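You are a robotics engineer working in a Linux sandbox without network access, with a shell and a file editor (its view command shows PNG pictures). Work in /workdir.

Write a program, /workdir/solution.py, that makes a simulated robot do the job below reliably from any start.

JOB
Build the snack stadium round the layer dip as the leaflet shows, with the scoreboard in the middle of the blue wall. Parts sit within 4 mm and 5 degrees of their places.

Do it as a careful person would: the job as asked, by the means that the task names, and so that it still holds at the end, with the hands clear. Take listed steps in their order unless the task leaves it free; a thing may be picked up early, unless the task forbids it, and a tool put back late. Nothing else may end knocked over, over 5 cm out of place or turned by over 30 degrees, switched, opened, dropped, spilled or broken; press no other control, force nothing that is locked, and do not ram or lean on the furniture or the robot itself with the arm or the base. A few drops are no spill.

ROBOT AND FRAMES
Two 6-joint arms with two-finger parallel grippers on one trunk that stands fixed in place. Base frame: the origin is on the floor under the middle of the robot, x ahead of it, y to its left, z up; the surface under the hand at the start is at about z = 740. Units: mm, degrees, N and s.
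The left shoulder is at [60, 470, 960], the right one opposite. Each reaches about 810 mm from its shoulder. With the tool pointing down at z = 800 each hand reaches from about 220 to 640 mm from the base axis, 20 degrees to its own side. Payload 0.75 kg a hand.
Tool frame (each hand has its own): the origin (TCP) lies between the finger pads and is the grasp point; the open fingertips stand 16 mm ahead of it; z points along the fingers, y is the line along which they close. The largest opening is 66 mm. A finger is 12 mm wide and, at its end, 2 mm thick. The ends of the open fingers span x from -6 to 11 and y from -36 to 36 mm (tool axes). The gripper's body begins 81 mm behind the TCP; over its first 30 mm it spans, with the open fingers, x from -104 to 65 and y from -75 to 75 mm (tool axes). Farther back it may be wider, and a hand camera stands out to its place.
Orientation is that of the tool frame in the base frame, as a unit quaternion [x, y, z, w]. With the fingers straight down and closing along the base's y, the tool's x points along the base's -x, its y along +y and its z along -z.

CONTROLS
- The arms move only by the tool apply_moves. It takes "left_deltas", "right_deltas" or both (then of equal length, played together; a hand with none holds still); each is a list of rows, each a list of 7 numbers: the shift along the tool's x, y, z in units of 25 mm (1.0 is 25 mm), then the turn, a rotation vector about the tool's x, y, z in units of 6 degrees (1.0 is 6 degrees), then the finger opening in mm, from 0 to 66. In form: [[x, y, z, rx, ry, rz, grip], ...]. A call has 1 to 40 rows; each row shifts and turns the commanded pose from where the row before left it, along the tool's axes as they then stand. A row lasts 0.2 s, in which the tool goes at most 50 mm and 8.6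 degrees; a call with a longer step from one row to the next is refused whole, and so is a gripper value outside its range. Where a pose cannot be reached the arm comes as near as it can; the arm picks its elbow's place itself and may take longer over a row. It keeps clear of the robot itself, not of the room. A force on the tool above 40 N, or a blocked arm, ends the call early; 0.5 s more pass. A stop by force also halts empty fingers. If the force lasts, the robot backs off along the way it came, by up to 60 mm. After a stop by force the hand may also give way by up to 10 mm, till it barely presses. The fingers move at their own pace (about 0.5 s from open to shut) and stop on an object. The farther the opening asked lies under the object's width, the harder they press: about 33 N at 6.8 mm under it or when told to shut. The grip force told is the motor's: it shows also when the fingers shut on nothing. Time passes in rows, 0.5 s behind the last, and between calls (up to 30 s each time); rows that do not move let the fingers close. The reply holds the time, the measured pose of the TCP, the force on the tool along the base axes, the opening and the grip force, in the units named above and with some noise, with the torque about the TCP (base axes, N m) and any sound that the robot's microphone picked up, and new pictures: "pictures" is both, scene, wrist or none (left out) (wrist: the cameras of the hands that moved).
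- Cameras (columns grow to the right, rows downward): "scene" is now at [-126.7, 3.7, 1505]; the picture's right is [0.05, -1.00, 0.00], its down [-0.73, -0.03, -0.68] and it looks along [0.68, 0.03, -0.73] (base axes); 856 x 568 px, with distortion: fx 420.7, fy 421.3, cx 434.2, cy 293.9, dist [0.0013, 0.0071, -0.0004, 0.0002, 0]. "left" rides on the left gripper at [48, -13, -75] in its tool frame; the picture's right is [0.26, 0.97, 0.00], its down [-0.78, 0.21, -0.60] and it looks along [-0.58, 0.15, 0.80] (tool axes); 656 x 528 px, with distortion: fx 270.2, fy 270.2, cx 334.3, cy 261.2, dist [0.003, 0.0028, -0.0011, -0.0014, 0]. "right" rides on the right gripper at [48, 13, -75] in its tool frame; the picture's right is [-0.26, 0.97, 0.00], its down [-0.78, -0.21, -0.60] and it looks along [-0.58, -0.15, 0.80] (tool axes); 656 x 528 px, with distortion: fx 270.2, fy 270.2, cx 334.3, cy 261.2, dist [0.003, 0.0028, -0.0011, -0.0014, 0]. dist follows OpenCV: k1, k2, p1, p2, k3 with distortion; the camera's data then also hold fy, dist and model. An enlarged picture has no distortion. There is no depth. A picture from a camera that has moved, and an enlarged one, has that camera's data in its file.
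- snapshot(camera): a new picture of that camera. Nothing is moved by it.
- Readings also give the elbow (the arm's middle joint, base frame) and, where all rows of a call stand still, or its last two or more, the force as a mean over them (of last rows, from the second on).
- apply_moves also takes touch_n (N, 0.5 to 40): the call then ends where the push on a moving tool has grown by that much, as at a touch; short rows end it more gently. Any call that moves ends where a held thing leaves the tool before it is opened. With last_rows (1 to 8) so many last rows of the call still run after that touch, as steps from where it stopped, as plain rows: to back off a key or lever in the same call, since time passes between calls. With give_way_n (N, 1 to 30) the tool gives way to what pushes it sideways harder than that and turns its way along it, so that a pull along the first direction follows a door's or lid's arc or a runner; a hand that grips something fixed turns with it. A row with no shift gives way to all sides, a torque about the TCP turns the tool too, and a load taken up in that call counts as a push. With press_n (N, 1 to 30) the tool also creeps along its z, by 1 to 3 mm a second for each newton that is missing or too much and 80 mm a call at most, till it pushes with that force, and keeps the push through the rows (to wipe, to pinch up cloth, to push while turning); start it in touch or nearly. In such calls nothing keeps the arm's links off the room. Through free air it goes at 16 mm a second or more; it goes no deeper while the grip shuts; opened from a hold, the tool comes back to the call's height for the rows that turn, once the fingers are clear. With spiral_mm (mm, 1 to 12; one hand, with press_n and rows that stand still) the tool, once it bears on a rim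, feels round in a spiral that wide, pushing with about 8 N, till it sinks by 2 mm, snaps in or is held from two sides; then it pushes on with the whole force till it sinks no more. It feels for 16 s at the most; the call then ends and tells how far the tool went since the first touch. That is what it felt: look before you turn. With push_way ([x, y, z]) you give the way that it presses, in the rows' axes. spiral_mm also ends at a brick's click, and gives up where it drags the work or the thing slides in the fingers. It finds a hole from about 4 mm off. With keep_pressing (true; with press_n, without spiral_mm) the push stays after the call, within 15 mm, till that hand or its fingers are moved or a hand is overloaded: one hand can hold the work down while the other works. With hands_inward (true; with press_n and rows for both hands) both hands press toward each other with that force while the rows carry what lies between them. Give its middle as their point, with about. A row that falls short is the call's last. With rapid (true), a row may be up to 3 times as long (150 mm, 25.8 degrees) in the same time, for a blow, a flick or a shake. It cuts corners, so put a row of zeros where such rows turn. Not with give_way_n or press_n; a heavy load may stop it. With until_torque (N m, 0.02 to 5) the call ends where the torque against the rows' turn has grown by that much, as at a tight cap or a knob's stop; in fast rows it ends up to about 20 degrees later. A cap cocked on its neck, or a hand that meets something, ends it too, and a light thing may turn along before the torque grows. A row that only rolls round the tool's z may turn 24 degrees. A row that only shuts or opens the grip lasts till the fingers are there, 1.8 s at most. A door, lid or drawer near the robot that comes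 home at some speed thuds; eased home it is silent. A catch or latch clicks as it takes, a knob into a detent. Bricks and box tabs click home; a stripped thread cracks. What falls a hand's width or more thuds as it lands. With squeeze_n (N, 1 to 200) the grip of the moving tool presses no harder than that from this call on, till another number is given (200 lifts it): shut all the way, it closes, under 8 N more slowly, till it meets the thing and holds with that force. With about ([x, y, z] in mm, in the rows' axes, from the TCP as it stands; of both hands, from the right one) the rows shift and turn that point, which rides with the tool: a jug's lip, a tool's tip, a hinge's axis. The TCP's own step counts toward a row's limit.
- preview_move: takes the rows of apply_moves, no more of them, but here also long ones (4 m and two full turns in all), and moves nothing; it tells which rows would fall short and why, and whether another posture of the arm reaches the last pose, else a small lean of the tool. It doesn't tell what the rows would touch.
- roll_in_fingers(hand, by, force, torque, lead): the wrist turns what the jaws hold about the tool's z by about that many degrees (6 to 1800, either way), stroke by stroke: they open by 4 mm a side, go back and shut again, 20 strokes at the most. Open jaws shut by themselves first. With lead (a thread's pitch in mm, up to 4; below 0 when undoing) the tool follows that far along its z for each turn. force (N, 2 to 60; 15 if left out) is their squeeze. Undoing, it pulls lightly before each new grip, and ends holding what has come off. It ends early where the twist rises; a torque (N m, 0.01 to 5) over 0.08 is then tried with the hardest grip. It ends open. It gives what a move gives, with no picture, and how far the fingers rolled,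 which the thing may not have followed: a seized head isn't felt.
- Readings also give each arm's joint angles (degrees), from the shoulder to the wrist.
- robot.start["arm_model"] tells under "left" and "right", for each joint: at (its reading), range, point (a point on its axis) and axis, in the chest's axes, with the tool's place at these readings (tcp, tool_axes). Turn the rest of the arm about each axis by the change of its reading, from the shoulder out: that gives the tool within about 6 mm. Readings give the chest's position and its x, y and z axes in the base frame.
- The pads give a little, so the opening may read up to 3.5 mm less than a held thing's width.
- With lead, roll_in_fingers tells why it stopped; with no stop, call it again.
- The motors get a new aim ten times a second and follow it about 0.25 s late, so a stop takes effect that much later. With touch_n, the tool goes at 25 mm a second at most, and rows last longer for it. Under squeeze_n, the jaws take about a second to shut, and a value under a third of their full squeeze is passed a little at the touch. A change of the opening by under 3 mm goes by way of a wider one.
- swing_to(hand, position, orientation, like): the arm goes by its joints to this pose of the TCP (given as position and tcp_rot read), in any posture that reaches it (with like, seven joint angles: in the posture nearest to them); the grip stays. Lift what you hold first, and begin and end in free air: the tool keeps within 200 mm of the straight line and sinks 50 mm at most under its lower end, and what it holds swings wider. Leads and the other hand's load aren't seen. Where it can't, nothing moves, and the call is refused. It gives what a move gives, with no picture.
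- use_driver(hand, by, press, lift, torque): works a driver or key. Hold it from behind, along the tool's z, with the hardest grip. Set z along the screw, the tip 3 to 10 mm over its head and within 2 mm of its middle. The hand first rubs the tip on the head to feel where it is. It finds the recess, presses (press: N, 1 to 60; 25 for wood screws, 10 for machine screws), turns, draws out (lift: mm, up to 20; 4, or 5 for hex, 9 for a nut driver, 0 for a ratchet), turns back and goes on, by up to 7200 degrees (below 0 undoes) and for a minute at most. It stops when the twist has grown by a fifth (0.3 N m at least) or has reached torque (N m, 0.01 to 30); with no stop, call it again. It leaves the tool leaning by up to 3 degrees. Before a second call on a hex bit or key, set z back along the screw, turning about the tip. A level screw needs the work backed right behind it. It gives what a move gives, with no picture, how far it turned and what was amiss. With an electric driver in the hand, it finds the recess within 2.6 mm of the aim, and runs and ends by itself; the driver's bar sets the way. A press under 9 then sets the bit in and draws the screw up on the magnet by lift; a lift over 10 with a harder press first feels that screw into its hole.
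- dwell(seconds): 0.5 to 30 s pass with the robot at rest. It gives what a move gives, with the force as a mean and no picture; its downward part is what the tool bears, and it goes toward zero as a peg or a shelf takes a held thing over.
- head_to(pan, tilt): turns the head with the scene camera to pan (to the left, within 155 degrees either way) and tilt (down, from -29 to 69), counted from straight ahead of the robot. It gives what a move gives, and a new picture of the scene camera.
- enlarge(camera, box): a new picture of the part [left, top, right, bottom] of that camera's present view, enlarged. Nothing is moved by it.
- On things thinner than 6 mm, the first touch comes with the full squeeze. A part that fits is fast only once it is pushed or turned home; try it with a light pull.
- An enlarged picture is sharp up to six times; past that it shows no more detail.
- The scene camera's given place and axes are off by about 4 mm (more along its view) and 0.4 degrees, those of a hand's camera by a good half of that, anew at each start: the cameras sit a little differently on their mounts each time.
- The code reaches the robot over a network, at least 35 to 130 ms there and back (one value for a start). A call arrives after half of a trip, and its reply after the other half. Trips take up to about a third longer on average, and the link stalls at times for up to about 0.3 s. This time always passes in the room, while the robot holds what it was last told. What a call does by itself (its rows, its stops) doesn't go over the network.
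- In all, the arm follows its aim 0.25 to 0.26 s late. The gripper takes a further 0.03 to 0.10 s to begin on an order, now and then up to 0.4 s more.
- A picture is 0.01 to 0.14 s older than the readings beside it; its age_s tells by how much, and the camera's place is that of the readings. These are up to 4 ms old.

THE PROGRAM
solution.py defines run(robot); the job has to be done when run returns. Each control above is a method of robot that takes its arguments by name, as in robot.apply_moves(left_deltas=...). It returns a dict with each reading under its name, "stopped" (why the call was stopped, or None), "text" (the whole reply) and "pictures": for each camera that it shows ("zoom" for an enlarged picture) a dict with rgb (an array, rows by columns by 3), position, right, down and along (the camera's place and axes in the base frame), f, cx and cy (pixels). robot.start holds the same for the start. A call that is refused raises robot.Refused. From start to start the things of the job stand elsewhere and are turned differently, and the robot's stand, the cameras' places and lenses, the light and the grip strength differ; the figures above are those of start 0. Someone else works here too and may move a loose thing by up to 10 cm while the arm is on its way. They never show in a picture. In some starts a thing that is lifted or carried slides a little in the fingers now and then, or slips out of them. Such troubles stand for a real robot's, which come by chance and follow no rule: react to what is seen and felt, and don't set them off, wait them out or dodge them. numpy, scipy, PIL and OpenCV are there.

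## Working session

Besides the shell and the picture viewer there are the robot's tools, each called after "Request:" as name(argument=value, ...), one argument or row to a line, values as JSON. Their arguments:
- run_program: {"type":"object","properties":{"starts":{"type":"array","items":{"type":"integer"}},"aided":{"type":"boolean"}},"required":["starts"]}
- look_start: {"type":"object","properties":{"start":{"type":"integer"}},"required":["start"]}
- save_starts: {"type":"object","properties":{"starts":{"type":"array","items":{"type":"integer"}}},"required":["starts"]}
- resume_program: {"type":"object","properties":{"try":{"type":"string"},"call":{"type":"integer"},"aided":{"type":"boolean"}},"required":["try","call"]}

Start 0 reads:
time: 0.0
left_position: [426.0, 239.3, 976.9]
left_tcp_rot: [0.001, 1.0, 0.003, -0.007]
left_wrist_force: [0.9, -0.3, -0.3]
left_moment: [0.04, 0.04, -0.01]
left_gripper_width: 66.0
left_grip_force: 0.0
left_joint angles: [32.2, 16.2, 0.0, 84.3, 0.1, 80.4, 32.0]
left_elbow: [178.9, 394.9, 1230.9]
right_position: [272.8, -93.1, 1064.3]
right_tcp_rot: [-0.003, 1.0, -0.007, -0.003]
right_wrist_force: [0.1, 0.2, -0.5]
right_moment: [-0.01, 0.01, 0.03]
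right_gripper_width: 66.0
right_grip_force: 0.1
right_joint angles: [60.5, 15.5, 0.0, 68.7, 0.0, 96.8, 60.2]
right_elbow: [128.1, -350.3, 1232.9]
chest position: [-0.1, -0.1, 960.0]
chest axes: [[1.0, 0.0, 0.0], [0.0, 1.0, 0.0], [0.0, 0.0, 1.0]]
head pan, tilt: [2.7, 47.2]
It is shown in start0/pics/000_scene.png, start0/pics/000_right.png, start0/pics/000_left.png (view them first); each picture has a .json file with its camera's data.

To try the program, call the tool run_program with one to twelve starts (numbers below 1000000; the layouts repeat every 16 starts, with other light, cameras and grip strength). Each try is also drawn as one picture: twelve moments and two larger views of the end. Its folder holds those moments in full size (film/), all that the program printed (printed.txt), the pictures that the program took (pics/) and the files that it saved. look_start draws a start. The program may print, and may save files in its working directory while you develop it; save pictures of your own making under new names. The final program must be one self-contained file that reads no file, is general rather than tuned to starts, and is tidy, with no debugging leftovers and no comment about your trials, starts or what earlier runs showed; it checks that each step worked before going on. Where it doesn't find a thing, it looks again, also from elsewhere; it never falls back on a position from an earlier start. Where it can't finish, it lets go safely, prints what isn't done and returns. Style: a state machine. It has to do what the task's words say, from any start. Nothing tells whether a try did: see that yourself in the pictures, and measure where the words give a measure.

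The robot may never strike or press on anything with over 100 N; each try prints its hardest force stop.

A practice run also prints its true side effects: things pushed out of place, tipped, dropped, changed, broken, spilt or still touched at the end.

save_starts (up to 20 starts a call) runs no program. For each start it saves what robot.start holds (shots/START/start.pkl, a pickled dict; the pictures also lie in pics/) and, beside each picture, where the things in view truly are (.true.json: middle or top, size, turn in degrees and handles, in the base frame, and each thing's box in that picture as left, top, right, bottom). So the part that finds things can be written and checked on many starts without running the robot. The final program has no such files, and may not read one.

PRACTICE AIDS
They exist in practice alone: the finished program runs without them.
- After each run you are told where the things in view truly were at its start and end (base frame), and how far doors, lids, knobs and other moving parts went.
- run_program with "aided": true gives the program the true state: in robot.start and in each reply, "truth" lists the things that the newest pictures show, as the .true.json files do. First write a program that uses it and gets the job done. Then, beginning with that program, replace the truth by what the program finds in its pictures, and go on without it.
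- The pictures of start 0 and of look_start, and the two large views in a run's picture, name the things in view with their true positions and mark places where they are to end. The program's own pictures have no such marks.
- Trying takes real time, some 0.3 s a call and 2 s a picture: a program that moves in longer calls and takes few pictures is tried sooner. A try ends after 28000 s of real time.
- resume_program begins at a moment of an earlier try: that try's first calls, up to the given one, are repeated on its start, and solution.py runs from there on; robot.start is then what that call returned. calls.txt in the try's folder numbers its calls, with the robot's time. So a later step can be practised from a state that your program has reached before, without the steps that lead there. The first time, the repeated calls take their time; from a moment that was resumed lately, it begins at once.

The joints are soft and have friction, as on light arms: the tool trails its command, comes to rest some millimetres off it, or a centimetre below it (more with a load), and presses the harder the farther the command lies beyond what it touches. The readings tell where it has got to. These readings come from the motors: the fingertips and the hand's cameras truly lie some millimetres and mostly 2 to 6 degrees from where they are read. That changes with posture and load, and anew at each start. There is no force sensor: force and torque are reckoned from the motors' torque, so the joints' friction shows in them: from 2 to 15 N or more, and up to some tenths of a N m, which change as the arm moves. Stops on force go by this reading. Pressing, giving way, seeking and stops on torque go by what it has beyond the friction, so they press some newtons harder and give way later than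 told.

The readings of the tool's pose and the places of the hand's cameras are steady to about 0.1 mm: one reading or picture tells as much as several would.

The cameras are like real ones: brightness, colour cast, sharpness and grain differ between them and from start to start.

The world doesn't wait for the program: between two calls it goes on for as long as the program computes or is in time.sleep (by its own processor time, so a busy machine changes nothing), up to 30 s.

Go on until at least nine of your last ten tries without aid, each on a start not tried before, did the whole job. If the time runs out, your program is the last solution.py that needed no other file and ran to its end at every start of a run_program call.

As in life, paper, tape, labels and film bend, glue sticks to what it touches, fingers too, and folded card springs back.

```bash
cd /workdir; ls -laR . | head -50; cat start0/pics/*.json; nproc; free -g; python3 -V; pip list 2>/dev/null
```

```text
.:
total 16
drwxr-xr-x  4 agent agent 4096 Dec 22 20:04 .
drwxr-xr-x 22 root  root  4096 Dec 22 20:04 ..
drwxr-xr-x  2 agent agent 4096 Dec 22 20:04 pics
drwxr-xr-x  3 agent agent 4096 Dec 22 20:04 start0

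./pics:
total 8
drwxr-xr-x 2 agent agent 4096 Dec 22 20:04 .
drwxr-xr-x 4 agent agent 4096 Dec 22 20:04 ..

./start0:
total 12
drwxr-xr-x 3 agent agent 4096 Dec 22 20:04 .
drwxr-xr-x 4 agent agent 4096 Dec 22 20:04 ..
drwxr-xr-x 2 agent agent 4096 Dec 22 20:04 pics

./start0/pics:
total 1660
drwxr-xr-x 2 agent agent   4096 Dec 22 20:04 .
drwxr-xr-x 3 agent agent   4096 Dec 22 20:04 ..
-rw-r--r-- 1 agent agent    273 Jan  1  1970 000_left.json
-rw-r--r-- 1 agent agent 397921 Jan  1  1970 000_left.png
-rw-r--r-- 1 agent agent    275 Jan  1  1970 000_right.json
-rw-r--r-- 1 agent agent 555740 Jan  1  1970 000_right.png
-rw-r--r-- 1 agent agent    272 Jan  1  1970 000_scene.json
-rw-r--r-- 1 agent agent 716859 Jan  1  1970 000_scene.png
{"position": [379.6, 226.3, 1052.5], "right": [-0.2554, 0.9668, 0.0095], "down": [0.7841, 0.2014, 0.587], "along": [0.5656, 0.1574, -0.8096], "f": 270.2, "cx": 334.3, "cy": 261.2, "fy": 270.2, "dist": [0.003, 0.0028, -0.0011, -0.0014, 0], "model": "radial", "age_s": 0.034}{"position": [225.2, -79.7, 1139.7], "right": [0.2503, 0.9681, -0.0147], "down": [0.7811, -0.193, 0.5939], "along": [0.5721, -0.1601, -0.8045], "f": 270.2, "cx": 334.3, "cy": 261.2, "fy": 270.2, "dist": [0.003, 0.0028, -0.0011, -0.0014, 0], "model": "radial", "age_s": 0.031}{"position": [-126.7, 3.7, 1505.0], "right": [0.0468, -0.9989, 0.0], "down": [-0.7334, -0.0344, -0.679], "along": [0.6782, 0.0318, -0.7342], "f": 420.7, "cx": 434.2, "cy": 293.9, "fy": 421.3, "dist": [0.0013, 0.0071, -0.0004, 0.0002, 0], "model": "radial", "age_s": 0.042}2
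               total        used        free      shared  buff/cache   available
Mem:               3           0           3           0           0           3
Swap:              0           0           0
Python 3.13.15
```

View /workdir/start0/pics/000_scene.png

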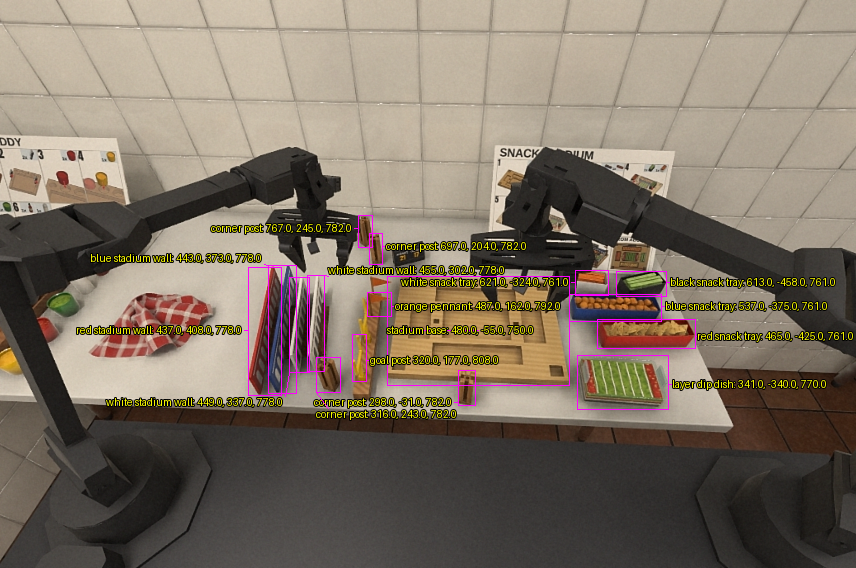

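View /workdir/start0/pics/000_right.png

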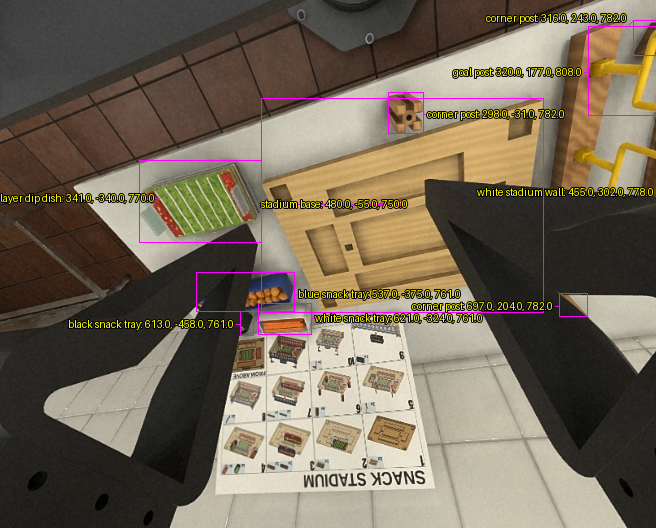

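View /workdir/start0/pics/000_left.png

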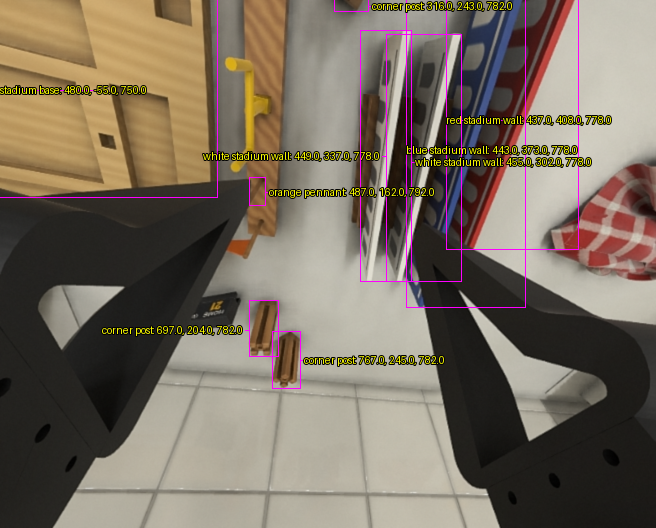

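Request:
save_starts(
  starts=[0,1,2,3,4,5,6,7,8,9,10,11,12,13,14,15],
)

```text
shots/0: start.pkl, pics/000_scene.true.json, pics/000_right.true.json, pics/000_left.true.json
shots/1: start.pkl, pics/000_scene.true.json, pics/000_right.true.json, pics/000_left.true.json
shots/2: start.pkl, pics/000_scene.true.json, pics/000_right.true.json, pics/000_left.true.json
shots/3: start.pkl, pics/000_scene.true.json, pics/000_right.true.json, pics/000_left.true.json
shots/4: start.pkl, pics/000_scene.true.json, pics/000_right.true.json, pics/000_left.true.json
shots/5: start.pkl, pics/000_scene.true.json, pics/000_right.true.json, pics/000_left.true.json
shots/6: start.pkl, pics/000_scene.true.json, pics/000_right.true.json, pics/000_left.true.json
shots/7: start.pkl, pics/000_scene.true.json, pics/000_right.true.json, pics/000_left.true.json
shots/8: start.pkl, pics/000_scene.true.json, pics/000_right.true.json, pics/000_left.true.json
shots/9: start.pkl, pics/000_scene.true.json, pics/000_right.true.json, pics/000_left.true.json
shots/10: start.pkl, pics/000_scene.true.json, pics/000_right.true.json, pics/000_left.true.json
shots/11: start.pkl, pics/000_scene.true.json, pics/000_right.true.json, pics/000_left.true.json
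shots/12: start.pkl, pics/000_scene.true.json, pics/000_right.true.json, pics/000_left.true.json
shots/13: start.pkl, pics/000_scene.true.json, pics/000_right.true.json, pics/000_left.true.json
shots/14: start.pkl, pics/000_scene.true.json, pics/000_right.true.json, pics/000_left.true.json
shots/15: start.pkl, pics/000_scene.true.json, pics/000_right.true.json, pics/000_left.true.json
```

```bash
cd /workdir; python3 -c "
import numpy, scipy, cv2, PIL
print(numpy.__version__, scipy.__version__, cv2.__version__, PIL.__version__)
"; python3 -c "import matplotlib; print(matplotlib.__version__)"; python3 -c "import numba"; which gcc g++ cc; df -h /workdir; ls shots shots/0 shots/0/pics
```

```text
2.3.5 1.16.1 4.12.0 12.3.0
Filesystem      Size  Used Avail Use% Mounted on
/dev/vda        252G  1.4G   80G   2% /
shots:
0
1
10
11
12
13
14
15
2
3
4
5
6
7
8
9

shots/0:
pics
start.pkl

shots/0/pics:
000_left.json
000_left.png
000_left.true.json
000_right.json
000_right.png
000_right.true.json
000_scene.json
000_scene.png
000_scene.true.jsonTraceback (most recent call last):
  File "<string>", line 1, in <module>
    import matplotlib; print(matplotlib.__version__)
    ^^^^^^^^^^^^^^^^^
ModuleNotFoundError: No module named 'matplotlib'
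Traceback (most recent call last):
  File "<string>", line 1, in <module>
    import numba
ModuleNotFoundError: No module named 'numba'
which: no gcc in (/usr/local/sbin:/usr/local/bin:/usr/sbin:/usr/bin:/sbin:/bin)
which: no g++ in (/usr/local/sbin:/usr/local/bin:/usr/sbin:/usr/bin:/sbin:/bin)
which: no cc in (/usr/local/sbin:/usr/local/bin:/usr/sbin:/usr/bin:/sbin:/bin)
```

```bash
cd /workdir; cat shots/0/pics/000_scene.true.json; echo; python3 -c "
import pickle
s=pickle.load(open('shots/0/start.pkl','rb'))
for k,v in s.items():
    if k=='pictures':
        for c,p in v.items(): print(c,{a:(b if a!='rgb' else b.shape) for a,b in p.items()})
    else: print(k,':',v)
"
```

```text
{"time_s": 0.0, "things": [{"name": "stadium base", "centre": [480.0, -55.0, 750.0], "size": [370.0, 284.0, 21.0], "yaw": -90.0, "tilt": 0, "foot_top_z": [740.0, 761.0], "box": [387, 276, 569, 385]}, {"name": "layer dip dish", "centre": [341.0, -340.0, 770.0], "size": [150.0, 90.0, 60.0], "yaw": -92.0, "tilt": 0, "foot_top_z": [740.0, 800.0], "box": [577, 355, 668, 409]}, {"name": "red snack tray", "centre": [465.0, -425.0, 761.0], "size": [190.0, 46.0, 42.0], "yaw": -87.0, "tilt": 0, "foot_top_z": [740.0, 782.0], "box": [597, 319, 695, 348]}, {"name": "blue snack tray", "centre": [537.0, -375.0, 761.0], "size": [190.0, 46.0, 42.0], "yaw": -90.0, "tilt": 0, "foot_top_z": [740.0, 782.0], "box": [569, 294, 661, 321]}, {"name": "white snack tray", "centre": [621.0, -324.0, 761.0], "size": [100.0, 46.0, 42.0], "yaw": -99.0, "tilt": 0, "foot_top_z": [740.0, 782.0], "box": [575, 270, 608, 295]}, {"name": "black snack tray", "centre": [613.0, -458.0, 761.0], "size": [100.0, 46.0, 42.0], "yaw": -72.0, "tilt": 0, "foot_top_z": [740.0, 782.0], "box": [616, 271, 666, 296]}, {"name": "red stadium wall",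 "centre": [437.0, 408.0, 778.0], "size": [310.0, 6.0, 65.0], "yaw": 10.0, "tilt": 0, "foot_top_z": [746.0, 811.0], "box": [248, 267, 281, 395]}, {"name": "blue stadium wall", "centre": [443.0, 373.0, 778.0], "size": [310.0, 6.0, 65.0], "yaw": 10.0, "tilt": 0, "foot_top_z": [746.0, 811.0], "box": [268, 265, 296, 393]}, {"name": "white stadium wall", "centre": [449.0, 337.0, 778.0], "size": [224.0, 6.0, 65.0], "yaw": 10.0, "tilt": 0, "foot_top_z": [746.0, 811.0], "box": [289, 277, 309, 372]}, {"name": "white stadium wall", "centre": [455.0, 302.0, 778.0], "size": [224.0, 6.0, 65.0], "yaw": 10.0, "tilt": 0, "foot_top_z": [746.0, 811.0], "box": [307, 275, 324, 371]}, {"name": "corner post", "centre": [298.0, -31.0, 782.0], "size": [26.0, 26.0, 84.0], "yaw": 171.0, "tilt": 0, "foot_top_z": [740.0, 824.0], "box": [458, 370, 475, 405]}, {"name": "corner post", "centre": [767.0, 245.0, 782.0], "size": [26.0, 26.0, 84.0], "yaw": 46.0, "tilt": 0, "foot_top_z": [740.0, 824.0], "box": [358, 215, 372, 247]}, {"name": "corner post", "centre": [697.0, 204.0, 782.0], "size": [26.0, 26.0, 84.0], "yaw": 99.0, "tilt": 0, "foot_top_z": [740.0, 824.0], "box": [369, 233, 382, 264]}, {"name": "corner post", "centre": [316.0, 243.0, 782.0], "size": [26.0, 26.0, 84.0], "yaw": 163.0, "tilt": 0, "foot_top_z": [740.0, 824.0], "box": [316, 357, 340, 392]}, {"name": "goal post", "centre": [320.0, 177.0, 808.0], "size": [12.0, 62.0, 125.0], "yaw": -88.0, "tilt": 0, "foot_top_z": [745.0, 870.0], "box": [352, 334, 366, 381]}, {"name": "orange pennant", "centre": [487.0, 162.0, 792.0], "size": [48.0, 5.0, 95.0], "yaw": -87.0, "tilt": 1, "foot_top_z": [744.0, 840.0], "box": [367, 292, 391, 316]}]}
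stopped : None
text : time: 0.0
left_position: [426.0, 239.3, 976.9]
left_tcp_rot: [0.001, 1.0, 0.003, -0.007]
left_wrist_force: [0.9, -0.3, -0.3]
left_moment: [0.04, 0.04, -0.01]
left_gripper_width: 66.0
left_grip_force: 0.0
left_joint angles: [32.2, 16.2, 0.0, 84.3, 0.1, 80.4, 32.0]
left_elbow: [178.9, 394.9, 1230.9]
right_position: [272.8, -93.1, 1064.3]
right_tcp_rot: [-0.003, 1.0, -0.007, -0.003]
right_wrist_force: [0.1, 0.2, -0.5]
right_moment: [-0.01, 0.01, 0.03]
right_gripper_width: 66.0
right_grip_force: 0.1
right_joint angles: [60.5, 15.5, 0.0, 68.7, 0.0, 96.8, 60.2]
right_elbow: [128.1, -350.3, 1232.9]
chest position: [-0.1, -0.1, 960.0]
chest axes: [[1.0, 0.0, 0.0], [0.0, 1.0, 0.0], [0.0, 0.0, 1.0]]
head pan, tilt: [2.7, 47.2]
time : 0.0
left_position : [426.0, 239.3, 976.9]
left_tcp_rot : [0.001, 1.0, 0.003, -0.007]
left_wrist_force : [0.9, -0.3, -0.3]
left_moment : [0.04, 0.04, -0.01]
left_gripper_width : 66.0
left_grip_force : 0.0
left_joint angles : [32.2, 16.2, 0.0, 84.3, 0.1, 80.4, 32.0]
left_elbow : [178.9, 394.9, 1230.9]
right_position : [272.8, -93.1, 1064.3]
right_tcp_rot : [-0.003, 1.0, -0.007, -0.003]
right_wrist_force : [0.1, 0.2, -0.5]
right_moment : [-0.01, 0.01, 0.03]
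right_gripper_width : 66.0
right_grip_force : 0.1
right_joint angles : [60.5, 15.5, 0.0, 68.7, 0.0, 96.8, 60.2]
right_elbow : [128.1, -350.3, 1232.9]
chest position : [-0.1, -0.1, 960.0]
chest axes : [[1.0, 0.0, 0.0], [0.0, 1.0, 0.0], [0.0, 0.0, 1.0]]
head pan, tilt : [2.7, 47.2]
scene {'position': array([-126.7,    3.7, 1505. ]), 'right': array([ 0.0468, -0.9989,  0.    ]), 'down': array([-0.7334, -0.0344, -0.679 ]), 'along': array([ 0.6782,  0.0318, -0.7342]), 'f': 420.7, 'cx': 434.2, 'cy': 293.9, 'fy': 421.3, 'dist': array([ 0.0013,  0.0071, -0.0004,  0.0002,  0.    ]), 'model': 'radial', 'age_s': 0.042, 'rgb': (568, 856, 3)}
right {'position': array([ 225.2,  -79.7, 1139.7]), 'right': array([ 0.2503,  0.9681, -0.0147]), 'down': array([ 0.7811, -0.193 ,  0.5939]), 'along': array([ 0.5721, -0.1601, -0.8045]), 'f': 270.2, 'cx': 334.3, 'cy': 261.2, 'fy': 270.2, 'dist': array([ 0.003 ,  0.0028, -0.0011, -0.0014,  0.    ]), 'model': 'radial', 'age_s': 0.031, 'rgb': (528, 656, 3)}
left {'position': array([ 379.6,  226.3, 1052.5]), 'right': array([-0.2554,  0.9668,  0.0095]), 'down': array([0.7841, 0.2014, 0.587 ]), 'along': array([ 0.5656,  0.1574, -0.8096]), 'f': 270.2, 'cx': 334.3, 'cy': 261.2, 'fy': 270.2, 'dist': array([ 0.003 ,  0.0028, -0.0011, -0.0014,  0.    ]), 'model': 'radial', 'age_s': 0.034, 'rgb': (528, 656, 3)}
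arm_model : {'left': {'at': [32.19, 16.21, 0.0, 84.33, 0.12, 80.37, 32.02], 'range': [[-175.0, 175.0], [-104.0, 70.0], [0.0, 0.0], [2.0, 178.0], [-175.0, 175.0], [-105.0, 126.0], [-175.0, 175.0]], 'point': [[60.0, 470.0, -48.1], [60.0, 470.0, 0.0], [60.0, 470.0, 0.0], [179.3, 394.9, 271.5], [345.7, 290.2, 234.9], [428.9, 237.8, 216.6], [427.3, 238.5, 111.9]], 'axis': [[0.0, 0.0, -1.0], [0.5328, 0.8463, 0.0], [0.0, 0.0, 0.0], [0.5328, 0.8463, 0.0], [-0.832, 0.5238, 0.1829], [0.5324, 0.8465, -0.0021], [0.0145, -0.0067, 0.9999]], 'slides': [False, False, False, False, False, False, False], 'tcp': [426.0, 239.1, 16.9], 'tool_axes': [[-0.9999, 0.0018, 0.0137], [0.0019, 1.0, 0.0066], [-0.0137, 0.0067, -0.9999]]}, 'right': {'at': [60.52, 15.45, 0.0, 68.66, 0.01, 96.78, 60.22], 'range': [[-175.0, 175.0], [-104.0, 70.0], [0.0, 0.0], [2.0, 178.0], [-175.0, 175.0], [-105.0, 126.0], [-175.0, 175.0]], 'point': [[60.0, -470.0, -48.0], [60.0, -470.0, 0.0], [60.0, -470.0, 0.0], [127.6, -350.5, 273.3], [225.5, -177.3, 293.8], [274.4, -90.7, 304.1], [273.6, -92.1, 199.3]], 'axis': [[0.0, 0.0, 1.0], [-0.8706, 0.492, 0.0], [0.0, 0.0, 0.0], [-0.8706, 0.492, 0.0], [0.4895, 0.866, 0.1026], [-0.8706, 0.492, 0.0001], [-0.0077, -0.0134, -0.9999]], 'slides': [False, False, False, False, False, False, False], 'tcp': [272.9, -93.3, 104.4], 'tool_axes': [[-1.0, -0.0046, 0.007], [-0.0047, 0.9999, -0.0134], [-0.0069, -0.0134, -0.9999]]}}
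```

```bash
cd /workdir; mkdir -p v; python3 -c "
import cv2, numpy as np
for g in range(4):
    ims=[cv2.imread(f'shots/{i}/pics/000_scene.png') for i in range(4*g,4*g+4)]
    print([i.shape for i in ims])
    ims=[cv2.resize(i,(856,568)) for i in ims]
    cv2.imwrite(f'v/sc{g}.png',np.vstack([np.hstack(ims[:2]),np.hstack(ims[2:])]))
"
```

```text
[(568, 856, 3), (568, 856, 3), (568, 856, 3), (568, 856, 3)]
[(568, 856, 3), (568, 856, 3), (568, 856, 3), (568, 856, 3)]
[(568, 856, 3), (568, 856, 3), (568, 856, 3), (568, 856, 3)]
[(568, 856, 3), (568, 856, 3), (568, 856, 3), (568, 856, 3)]
```

View /workdir/v/sc0.png

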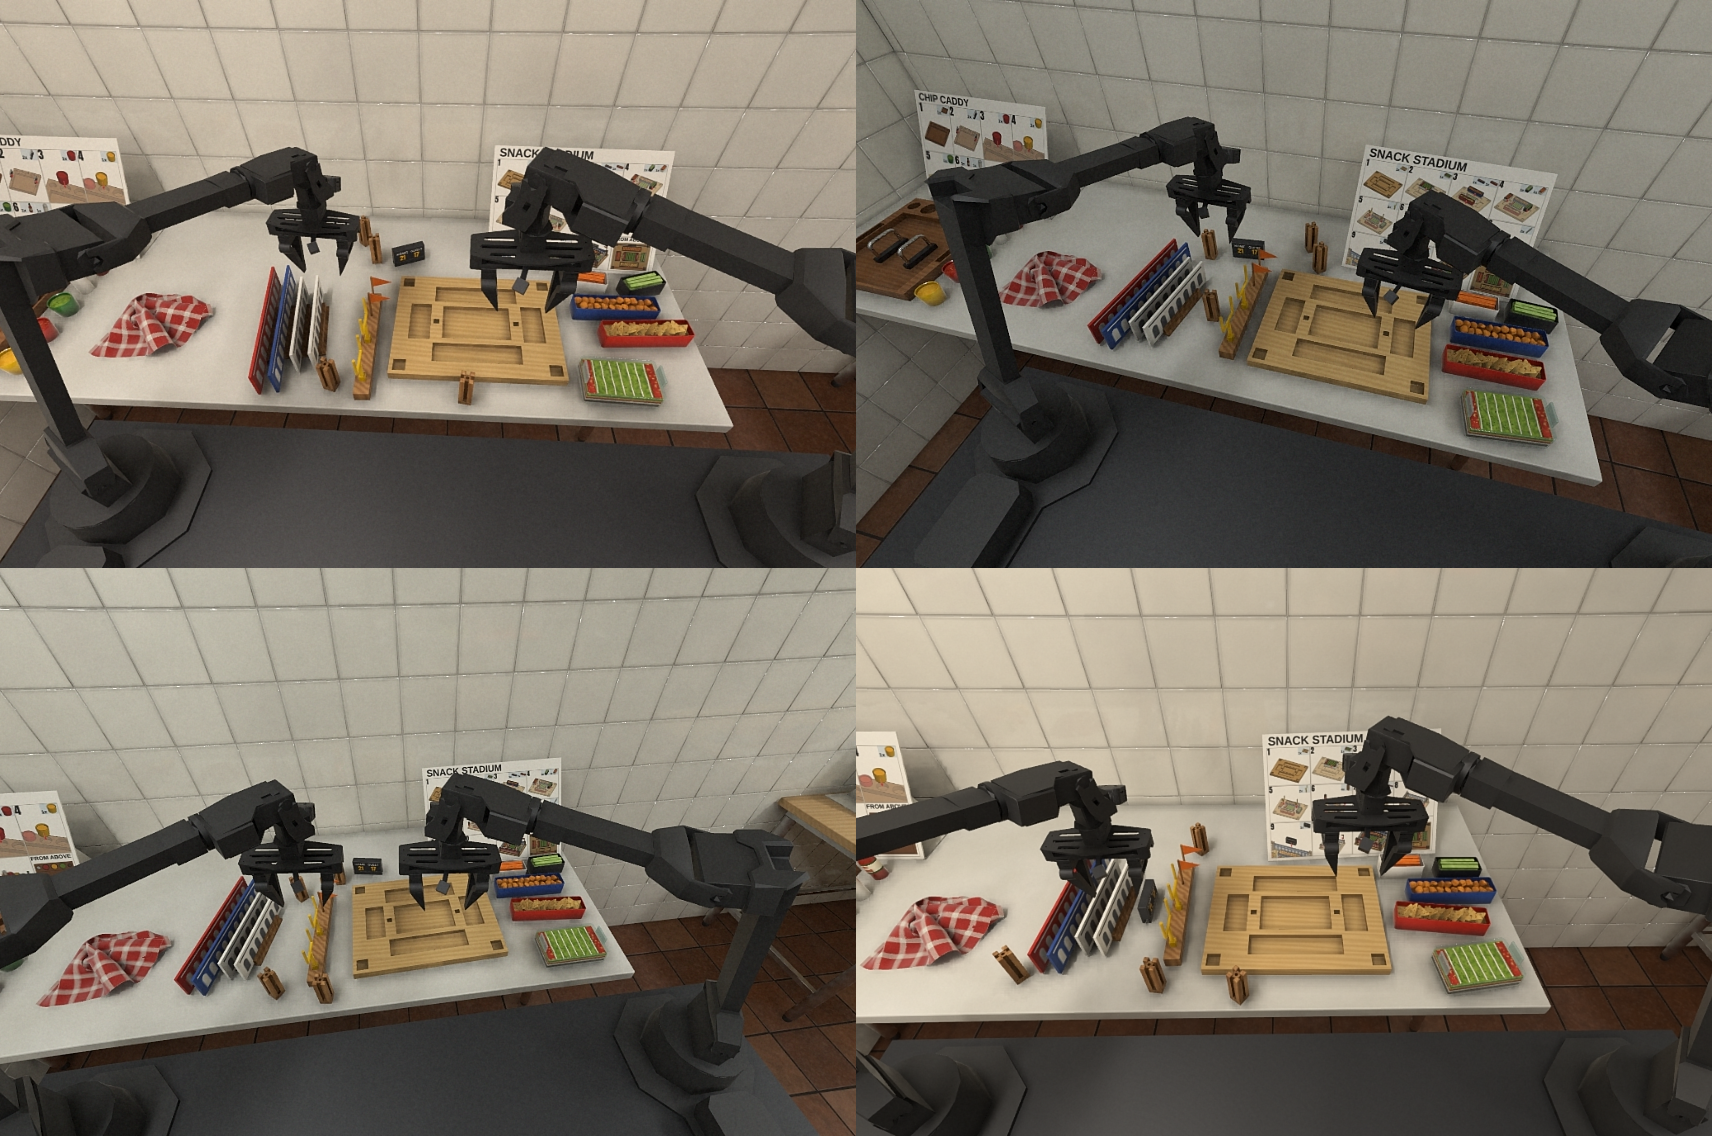

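View /workdir/v/sc1.png

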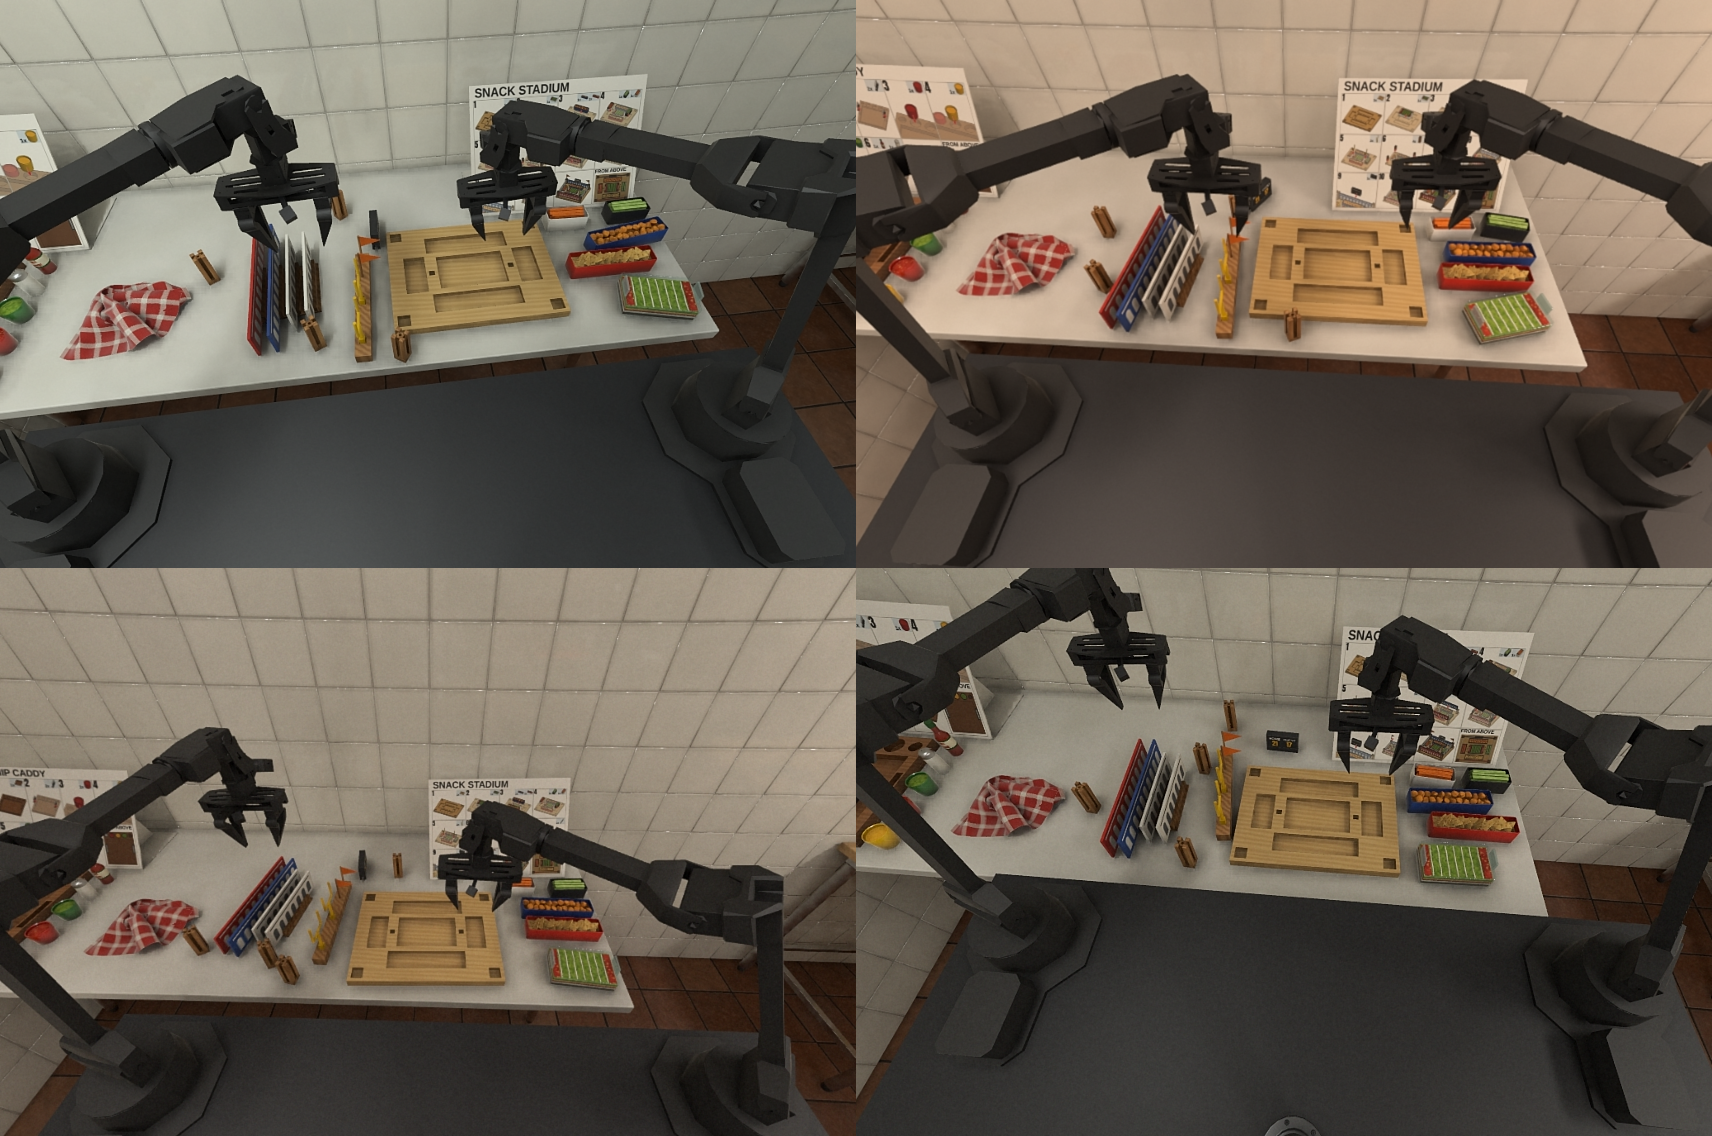

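```bash
cd /workdir; cat > solution.py <<'EOF'
import numpy as np, json, pickle
from scipy.spatial.transform import Rotation as Rot
from PIL import Image

def rows_to(p0,R0,p1,R1,grip,step=40,rstep=8):
    rv=Rot.from_matrix(R0.T@R1).as_rotvec()
    n=int(max(1,np.ceil(np.linalg.norm(p1-p0)/step),np.ceil(np.degrees(np.linalg.norm(rv))/rstep)))
    rows=[];R=R0
    for i in range(n):
        d=R.T@((p1-p0)/n)
        rows.append(list(d/25)+list(np.degrees(rv/n)/6)+[grip])
        R=R@Rot.from_rotvec(rv/n).as_matrix()
    return rows
def pose(r,h):
    return np.array(r[h+'_position']),Rot.from_quat(r[h+'_tcp_rot']).as_matrix()
def down(yaw):
    return Rot.from_euler('z',yaw,degrees=True).as_matrix()@np.diag([-1.,1,-1])
def proj(c,P):
    d=np.array(P)-c['position']
    return c['cx']+c['f']*d@c['right']/(d@c['along']), c['cy']+c['f']*d@c['down']/(d@c['along'])
def run(robot):
    r=robot.start
    print(json.dumps(r.get('truth'))[:6000])
    for h,s in (('left',1),('right',-1)):
        p,R=pose(r,h)
        r=robot.apply_moves(**{h+'_deltas':rows_to(p,R,np.array([330,s*640,1100.]),down(s*0),66)})
        print(r['text'])
    r=robot.snapshot(camera='scene')
    print(r['text'])
    print(json.dumps(r.get('truth')))
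    for box in ([485,140,680,280],[490,150,590,215],[580,150,680,215],[490,190,590,255],[580,190,680,255],[490,220,590,285],[580,220,680,285],[380,265,580,395],[560,260,700,350],[560,340,680,420],[240,255,400,405],[340,205,440,275],[330,265,410,405]):
        r=robot.enlarge(camera='scene',box=box)
        print(r['text'], r['pictures']['zoom']['rgb'].shape, {k:v for k,v in r['pictures']['zoom'].items() if k!='rgb'})
EOF
```

```text
(no output)
```

Request:
run_program(
  starts=[0],
  aided=true,
)

```text
start 0: the program ran to its end; ended at 7 s after 16 calls; force stops 0; side effects: none; picture: runs/002_start0/film.png
truly, at the start (base frame, mm): stadium base middle [480.0, -55.0, 750.0], turned -90.0 degrees; layer dip dish middle [341.0, -340.0, 770.0], turned -92.0 degrees; red snack tray middle [465.0, -425.0, 761.0], turned -87.0 degrees; blue snack tray middle [537.0, -375.0, 761.0], turned -90.0 degrees; white snack tray middle [621.0, -324.0, 761.0], turned -99.0 degrees; black snack tray middle [613.0, -458.0, 761.0], turned -72.0 degrees; red stadium wall middle [437.0, 408.0, 778.0], turned 10.0 degrees; blue stadium wall middle [443.0, 373.0, 778.0], turned 10.0 degrees; white stadium wall middle [449.0, 337.0, 778.0], turned 10.0 degrees; white stadium wall middle [455.0, 302.0, 778.0], turned 10.0 degrees; corner post middle [298.0, -31.0, 782.0], turned 171.0 degrees; corner post middle [767.0, 245.0, 782.0], turned 46.0 degrees; corner post middle [697.0, 204.0, 782.0], turned 99.0 degrees; corner post middle [316.0, 243.0, 782.0], turned 163.0 degrees; goal post middle [320.0, 177.0, 808.0], turned -88.0 degrees; orange pennant middle [487.0, 162.0, 792.0], turned -87.0 degrees
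truly, at the end (base frame, mm): stadium base middle [480.0, -55.0, 750.0], turned -90.0 degrees; layer dip dish middle [341.0, -340.0, 770.0], turned -92.0 degrees; red snack tray middle [465.0, -425.0, 761.0], turned -87.0 degrees; blue snack tray middle [537.0, -375.0, 761.0], turned -90.0 degrees; white snack tray middle [621.0, -324.0, 761.0], turned -99.0 degrees; black snack tray middle [613.0, -458.0, 761.0], turned -72.0 degrees; red stadium wall middle [437.0, 408.0, 778.0], turned 10.0 degrees; blue stadium wall middle [443.0, 373.0, 778.0], turned 10.0 degrees; white stadium wall middle [449.0, 337.0, 778.0], turned 10.0 degrees; white stadium wall middle [455.0, 302.0, 778.0], turned 10.0 degrees; corner post middle [298.0, -31.0, 782.0], turned 171.0 degrees; corner post middle [767.0, 245.0, 782.0], turned 46.0 degrees; corner post middle [697.0, 204.0, 782.0], turned 99.0 degrees; corner post middle [316.0, 243.0, 782.0], turned 163.0 degrees; goal post middle [320.0, 177.0, 808.0], turned -88.0 degrees; orange pennant middle [487.0, 162.0, 792.0], turned -87.0 degrees
ay([-0.7334, -0.0344, -0.679 ]), 'along': array([ 0.6782,  0.0318, -0.7342]), 'f': 3612.0, 'cx': -1250.9, 'cy': 895.4, 'age_s': 0.038}
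8.56 times; it has an f, cx and cy of its own (569, 856, 3) {'position': array([-126.7,    3.7, 1505. ]), 'right': array([ 0.0468, -0.9989,  0.    ]), 'down': array([-0.7334, -0.0344, -0.679 ]), 'along': array([ 0.6782,  0.0318, -0.7342]), 'f': 3603.1, 'cx': -477.8, 'cy': 638.1, 'age_s': 0.051}
8.59 times; it has an f, cx and cy of its own (569, 856, 3) {'position': array([-126.7,    3.7, 1505. ]), 'right': array([ 0.0468, -0.9989,  0.    ]), 'down': array([-0.7334, -0.0344, -0.679 ]), 'along': array([ 0.6782,  0.0318, -0.7342]), 'f': 3612.0, 'cx': -1250.9, 'cy': 638.6, 'age_s': 0.031}
4.28 times; it has an f, cx and cy of its own (569, 856, 3) {'position': array([-126.7,    3.7, 1505. ]), 'right': array([ 0.0468, -0.9989,  0.    ]), 'down': array([-0.7334, -0.0344, -0.679 ]), 'along': array([ 0.6782,  0.0318, -0.7342]), 'f': 1800.8, 'cx': 231.9, 'cy': 129.7, 'age_s': 0.044}
6.13 times; it has an f, cx and cy of its own (569, 856, 3) {'position': array([-126.7,    3.7, 1505. ]), 'right': array([ 0.0468, -0.9989,  0.    ]), 'down': array([-0.7334, -0.0344, -0.679 ]), 'along': array([ 0.6782,  0.0318, -0.7342]), 'f': 2580.1, 'cx': -771.2, 'cy': 216.2, 'age_s': 0.047}
7.12 times; it has an f, cx and cy of its own (569, 856, 3) {'position': array([-126.7,    3.7, 1505. ]), 'right': array([ 0.0468, -0.9989,  0.    ]), 'down': array([-0.7334, -0.0344, -0.679 ]), 'along': array([ 0.6782,  0.0318, -0.7342]), 'f': 2995.7, 'cx': -893.4, 'cy': -328.0, 'age_s': 0.027}
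3.80 times; it has an f, cx and cy of its own (569, 856, 3) {'position': array([-126.7,    3.7, 1505. ]), 'right': array([ 0.0468, -0.9989,  0.    ]), 'down': array([-0.7334, -0.0344, -0.679 ]), 'along': array([ 0.6782,  0.0318, -0.7342]), 'f': 1596.7, 'cx': 861.2, 'cy': 147.2, 'age_s': 0.04}
8.14 times; it has an f, cx and cy of its own (569, 856, 3) {'position': array([-126.7,    3.7, 1505. ]), 'right': array([ 0.0468, -0.9989,  0.    ]), 'down': array([-0.7334, -0.0344, -0.679 ]), 'along': array([ 0.6782,  0.0318, -0.7342]), 'f': 3423.2, 'cx': 787.6, 'cy': 722.0, 'age_s': 0.043}
4.07 times; it has an f, cx and cy of its own (569, 856, 3) {'position': array([-126.7,    3.7, 1505. ]), 'right': array([ 0.0468, -0.9989,  0.    ]), 'down': array([-0.7334, -0.0344, -0.679 ]), 'along': array([ 0.6782,  0.0318, -0.7342]), 'f': 1710.6, 'cx': 689.1, 'cy': 117.1, 'age_s': 0.032}
```

```bash
cd /workdir; ls runs/002_start0 runs/002_start0/pics; cut -c1-300 runs/002_start0/printed.txt | head -60; cat runs/002_start0/calls.txt | cut -c1-200
```

```text
runs/002_start0:
calls.txt
film
film.png
pics
printed.txt
solution.py

runs/002_start0/pics:
000_left.json
000_left.png
000_right.json
000_right.png
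000_scene.json
000_scene.png
004_scene.json
004_scene.png
005_zoom.json
005_zoom.png
006_zoom.json
006_zoom.png
007_zoom.json
007_zoom.png
008_zoom.json
008_zoom.png
009_zoom.json
009_zoom.png
010_zoom.json
010_zoom.png
011_zoom.json
011_zoom.png
012_zoom.json
012_zoom.png
013_zoom.json
013_zoom.png
014_zoom.json
014_zoom.png
015_zoom.json
015_zoom.png
016_zoom.json
016_zoom.png
017_zoom.json
017_zoom.png
[{"name": "stadium base", "centre": [480.0, -55.0, 750.0], "size": [370.0, 284.0, 21.0], "yaw": -90.0, "tilt": 0, "foot_top_z": [740.0, 761.0]}, {"name": "layer dip dish", "centre": [341.0, -340.0, 770.0], "size": [150.0, 90.0, 60.0], "yaw": -92.0, "tilt": 0, "foot_top_z": [740.0, 800.0]}, {"name": 
time: 2.8
left_position: [326.8, 639.8, 1092.6]
left_tcp_rot: [-0.001, 1.0, -0.008, -0.001]
left_wrist_force: [-7.5, -4.6, -6.7]
left_moment: [0.24, -0.22, 0.05]
left_gripper_width: 66.0
left_grip_force: 0.1
left_joint angles: [-32.9, -7.6, 0.0, 92.4, 0.7, 95.8, -32.8]
left_elbow: [76.0, 481.0, 1265.0]
right_position: [272.8, -93.1, 1064.3]
right_tcp_rot: [-0.003, 1.0, -0.007, -0.003]
right_wrist_force: [-0.4, -1.5, -1.9]
right_moment: [0.1, -0.16, 0.0]
right_gripper_width: 66.0
right_grip_force: 0.1
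right_joint angles: [60.5, 15.5, 0.0, 68.6, 0.0, 96.8, 60.2]
right_elbow: [128.1, -350.3, 1232.9]
left joints allow a turn about the tool's z of: [140.0, -200.0]
chest position: [-0.1, -0.1, 960.0]
chest axes: [[1.0, 0.0, 0.0], [0.0, 1.0, 0.0], [0.0, 0.0, 1.0]]
head pan, tilt: [2.7, 47.2]
time: 6.2
left_position: [327.4, 639.9, 1093.4]
left_tcp_rot: [0.0, 1.0, -0.008, 0.0]
left_wrist_force: [-5.9, -4.0, -5.9]
left_moment: [0.26, -0.21, 0.03]
left_gripper_width: 66.0
left_grip_force: 0.1
left_joint angles: [-32.9, -7.5, 0.0, 92.2, 0.8, 95.9, -32.8]
left_elbow: [77.1, 481.1, 1264.9]
right_position: [326.2, -641.9, 1092.0]
right_tcp_rot: [0.0, 1.0, 0.01, -0.003]
right_wrist_force: [-7.7, 5.9, -7.8]
right_moment: [-0.19, -0.24, -0.03]
right_gripper_width: 66.0
right_grip_force: 0.0
right_joint angles: [-33.4, -7.2, 0.0, 92.1, 0.8, 96.1, -33.3]
right_elbow: [78.1, -481.9, 1265.1]
right joints allow a turn about the tool's z of: [200.0, -140.0]
chest position: [-0.1, -0.1, 960.0]
chest axes: [[1.0, 0.0, 0.0], [0.0, 1.0, 0.0], [0.0, 0.0, 1.0]]
head pan, tilt: [2.7, 47.2]
taken
[{"name": "stadium base", "centre": [480.0, -55.0, 750.0], "size": [370.0, 284.0, 21.0], "yaw": -90.0, "tilt": 0, "foot_top_z": [740.0, 761.0]}, {"name": "layer dip dish", "centre": [341.0, -340.0, 770.0], "size": [150.0, 90.0, 60.0], "yaw": -92.0, "tilt": 0, "foot_top_z": [740.0, 800.0]}, {"name": 
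4.07 times; it has an f, cx and cy of its own (569, 856, 3) {'position': array([-126.7,    3.7, 1505. ]), 'right': array([ 0.0468, -0.9989,  0.    ]), 'down': array([-0.7334, -0.0344, -0.679 ]), 'along': array([ 0.6782,  0.0318, -0.7342]), 'f': 1711.6, 'cx': -174.5, 'cy': 624.7, 'age_s': 0.052}
8.57 times; it has an f, cx and cy of its own (569, 856, 3) {'position': array([-126.7,    3.7, 1505. ]), 'right': array([ 0.0468, -0.9989,  0.    ]), 'down': array([-0.7334, -0.0344, -0.679 ]), 'along': array([ 0.6782,  0.0318, -0.7342]), 'f': 3606.1, 'cx': -478.2, 'cy': 1236.9, 'age_s': 0.055}
8.59 times; it has an f, cx and cy of its own (569, 856, 3) {'position': array([-126.7,    3.7, 1505. ]), 'right': array([ 0.0468, -0.9989,  0.    ]), 'down': array([-0.7334, -0.0344, -0.679 ]), 'along': array([ 0.6782,  0.0318, -0.7342]), 'f': 3612.0, 'cx': -1250.2, 'cy': 1237.8, 'age_s': 0.035}
8.56 times; it has an f, cx and cy of its own (569, 856, 3) {'position': array([-126.7,    3.7, 1505. ]), 'right': array([ 0.0468, -0.9989,  0.    ]), 'down': array([-0.7334, -0.0344, -0.679 ]), 'along': array([ 0.6782,  0.0318, -0.7342]), 'f': 3603.1, 'cx': -477.8, 'cy': 894.6, 'age_s': 0.048}
8.59 times; it has an f, cx and cy of its own (569, 856, 3) {'position': array([-126.7,    3.7, 1505. ]), 'right': array([ 0.0468, -0.9989,  0.    ]), 'down': array([-0.7334, -0.0344, -0.679 ]), 'along': array([ 0.6782,  0.0318, -0.7342]), 'f': 3612.0, 'cx': -1250.9, 'cy': 895.4, 'age_s': 0.038}
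8.56 times; it has an f, cx and cy of its own (569, 856, 3) {'position': array([-126.7,    3.7, 1505. ]), 'right': array([ 0.0468, -0.9989,  0.    ]), 'down': array([-0.7334, -0.0344, -0.679 ]), 'along': array([ 0.6782,  0.0318, -0.7342]), 'f': 3603.1, 'cx': -477.8, 'cy': 638.1, 'age_s': 0.051}
8.59 times; it has an f, cx and cy of its own (569, 856, 3) {'position': array([-126.7,    3.7, 1505. ]), 'right': array([ 0.0468, -0.9989,  0.    ]), 'down': array([-0.7334, -0.0344, -0.679 ]), 'along': array([ 0.6782,  0.0318, -0.7342]), 'f': 3612.0, 'cx': -1250.9, 'cy': 638.6, 'age_s': 0.031}
4.28 times; it has an f, cx and cy of its own (569, 856, 3) {'position': array([-126.7,    3.7, 1505. ]), 'right': array([ 0.0468, -0.9989,  0.    ]), 'down': array([-0.7334, -0.0344, -0.679 ]), 'along': array([ 0.6782,  0.0318, -0.7342]), 'f': 1800.8, 'cx': 231.9, 'cy': 129.7, 'age_s': 0.044}
6.13 times; it has an f, cx and cy of its own (569, 856, 3) {'position': array([-126.7,    3.7, 1505. ]), 'right': array([ 0.0468, -0.9989,  0.    ]), 'down': array([-0.7334, -0.0344, -0.679 ]), 'along': array([ 0.6782,  0.0318, -0.7342]), 'f': 2580.1, 'cx': -771.2, 'cy': 216.2, 'age_s': 0.047}
7.12 times; it has an f, cx and cy of its own (569, 856, 3) {'position': array([-126.7,    3.7, 1505. ]), 'right': array([ 0.0468, -0.9989,  0.    ]), 'down': array([-0.7334, -0.0344, -0.679 ]), 'along': array([ 0.6782,  0.0318, -0.7342]), 'f': 2995.7, 'cx': -893.4, 'cy': -328.0, 'age_s': 0.027}
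3.80 times; it has an f, cx and cy of its own (569, 856, 3) {'position': array([-126.7,    3.7, 1505. ]), 'right': array([ 0.0468, -0.9989,  0.    ]), 'down': array([-0.7334, -0.0344, -0.679 ]), 'along': array([ 0.6782,  0.0318, -0.7342]), 'f': 1596.7, 'cx': 861.2, 'cy': 147.2, 'age_s': 0.04}
8.14 times; it has an f, cx and cy of its own (569, 856, 3) {'position': array([-126.7,    3.7, 1505. ]), 'right': array([ 0.0468, -0.9989,  0.    ]), 'down': array([-0.7334, -0.0344, -0.679 ]), 'along': array([ 0.6782,  0.0318, -0.7342]), 'f': 3423.2, 'cx': 787.6, 'cy': 722.0, 'age_s': 0.043}
4.07 times; it has an f, cx and cy of its own (569, 856, 3) {'position': array([-126.7,    3.7, 1505. ]), 'right': array([ 0.0468, -0.9989,  0.    ]), 'down': array([-0.7334, -0.0344, -0.679 ]), 'along': array([ 0.6782,  0.0318, -0.7342]), 'f': 1710.6, 'cx': 689.1, 'cy': 117.1, 'age_s': 0.032}
1 2.8 s apply_moves
2 6.2 s apply_moves
3 6.2 s snapshot
4 6.3 s enlarge
5 6.4 s enlarge
6 6.5 s enlarge
7 6.6 s enlarge
8 6.7 s enlarge
9 6.7 s enlarge
10 6.8 s enlarge
11 6.9 s enlarge
12 7.0 s enlarge
13 7.0 s enlarge
14 7.1 s enlarge
15 7.2 s enlarge
16 7.3 s enlarge
```

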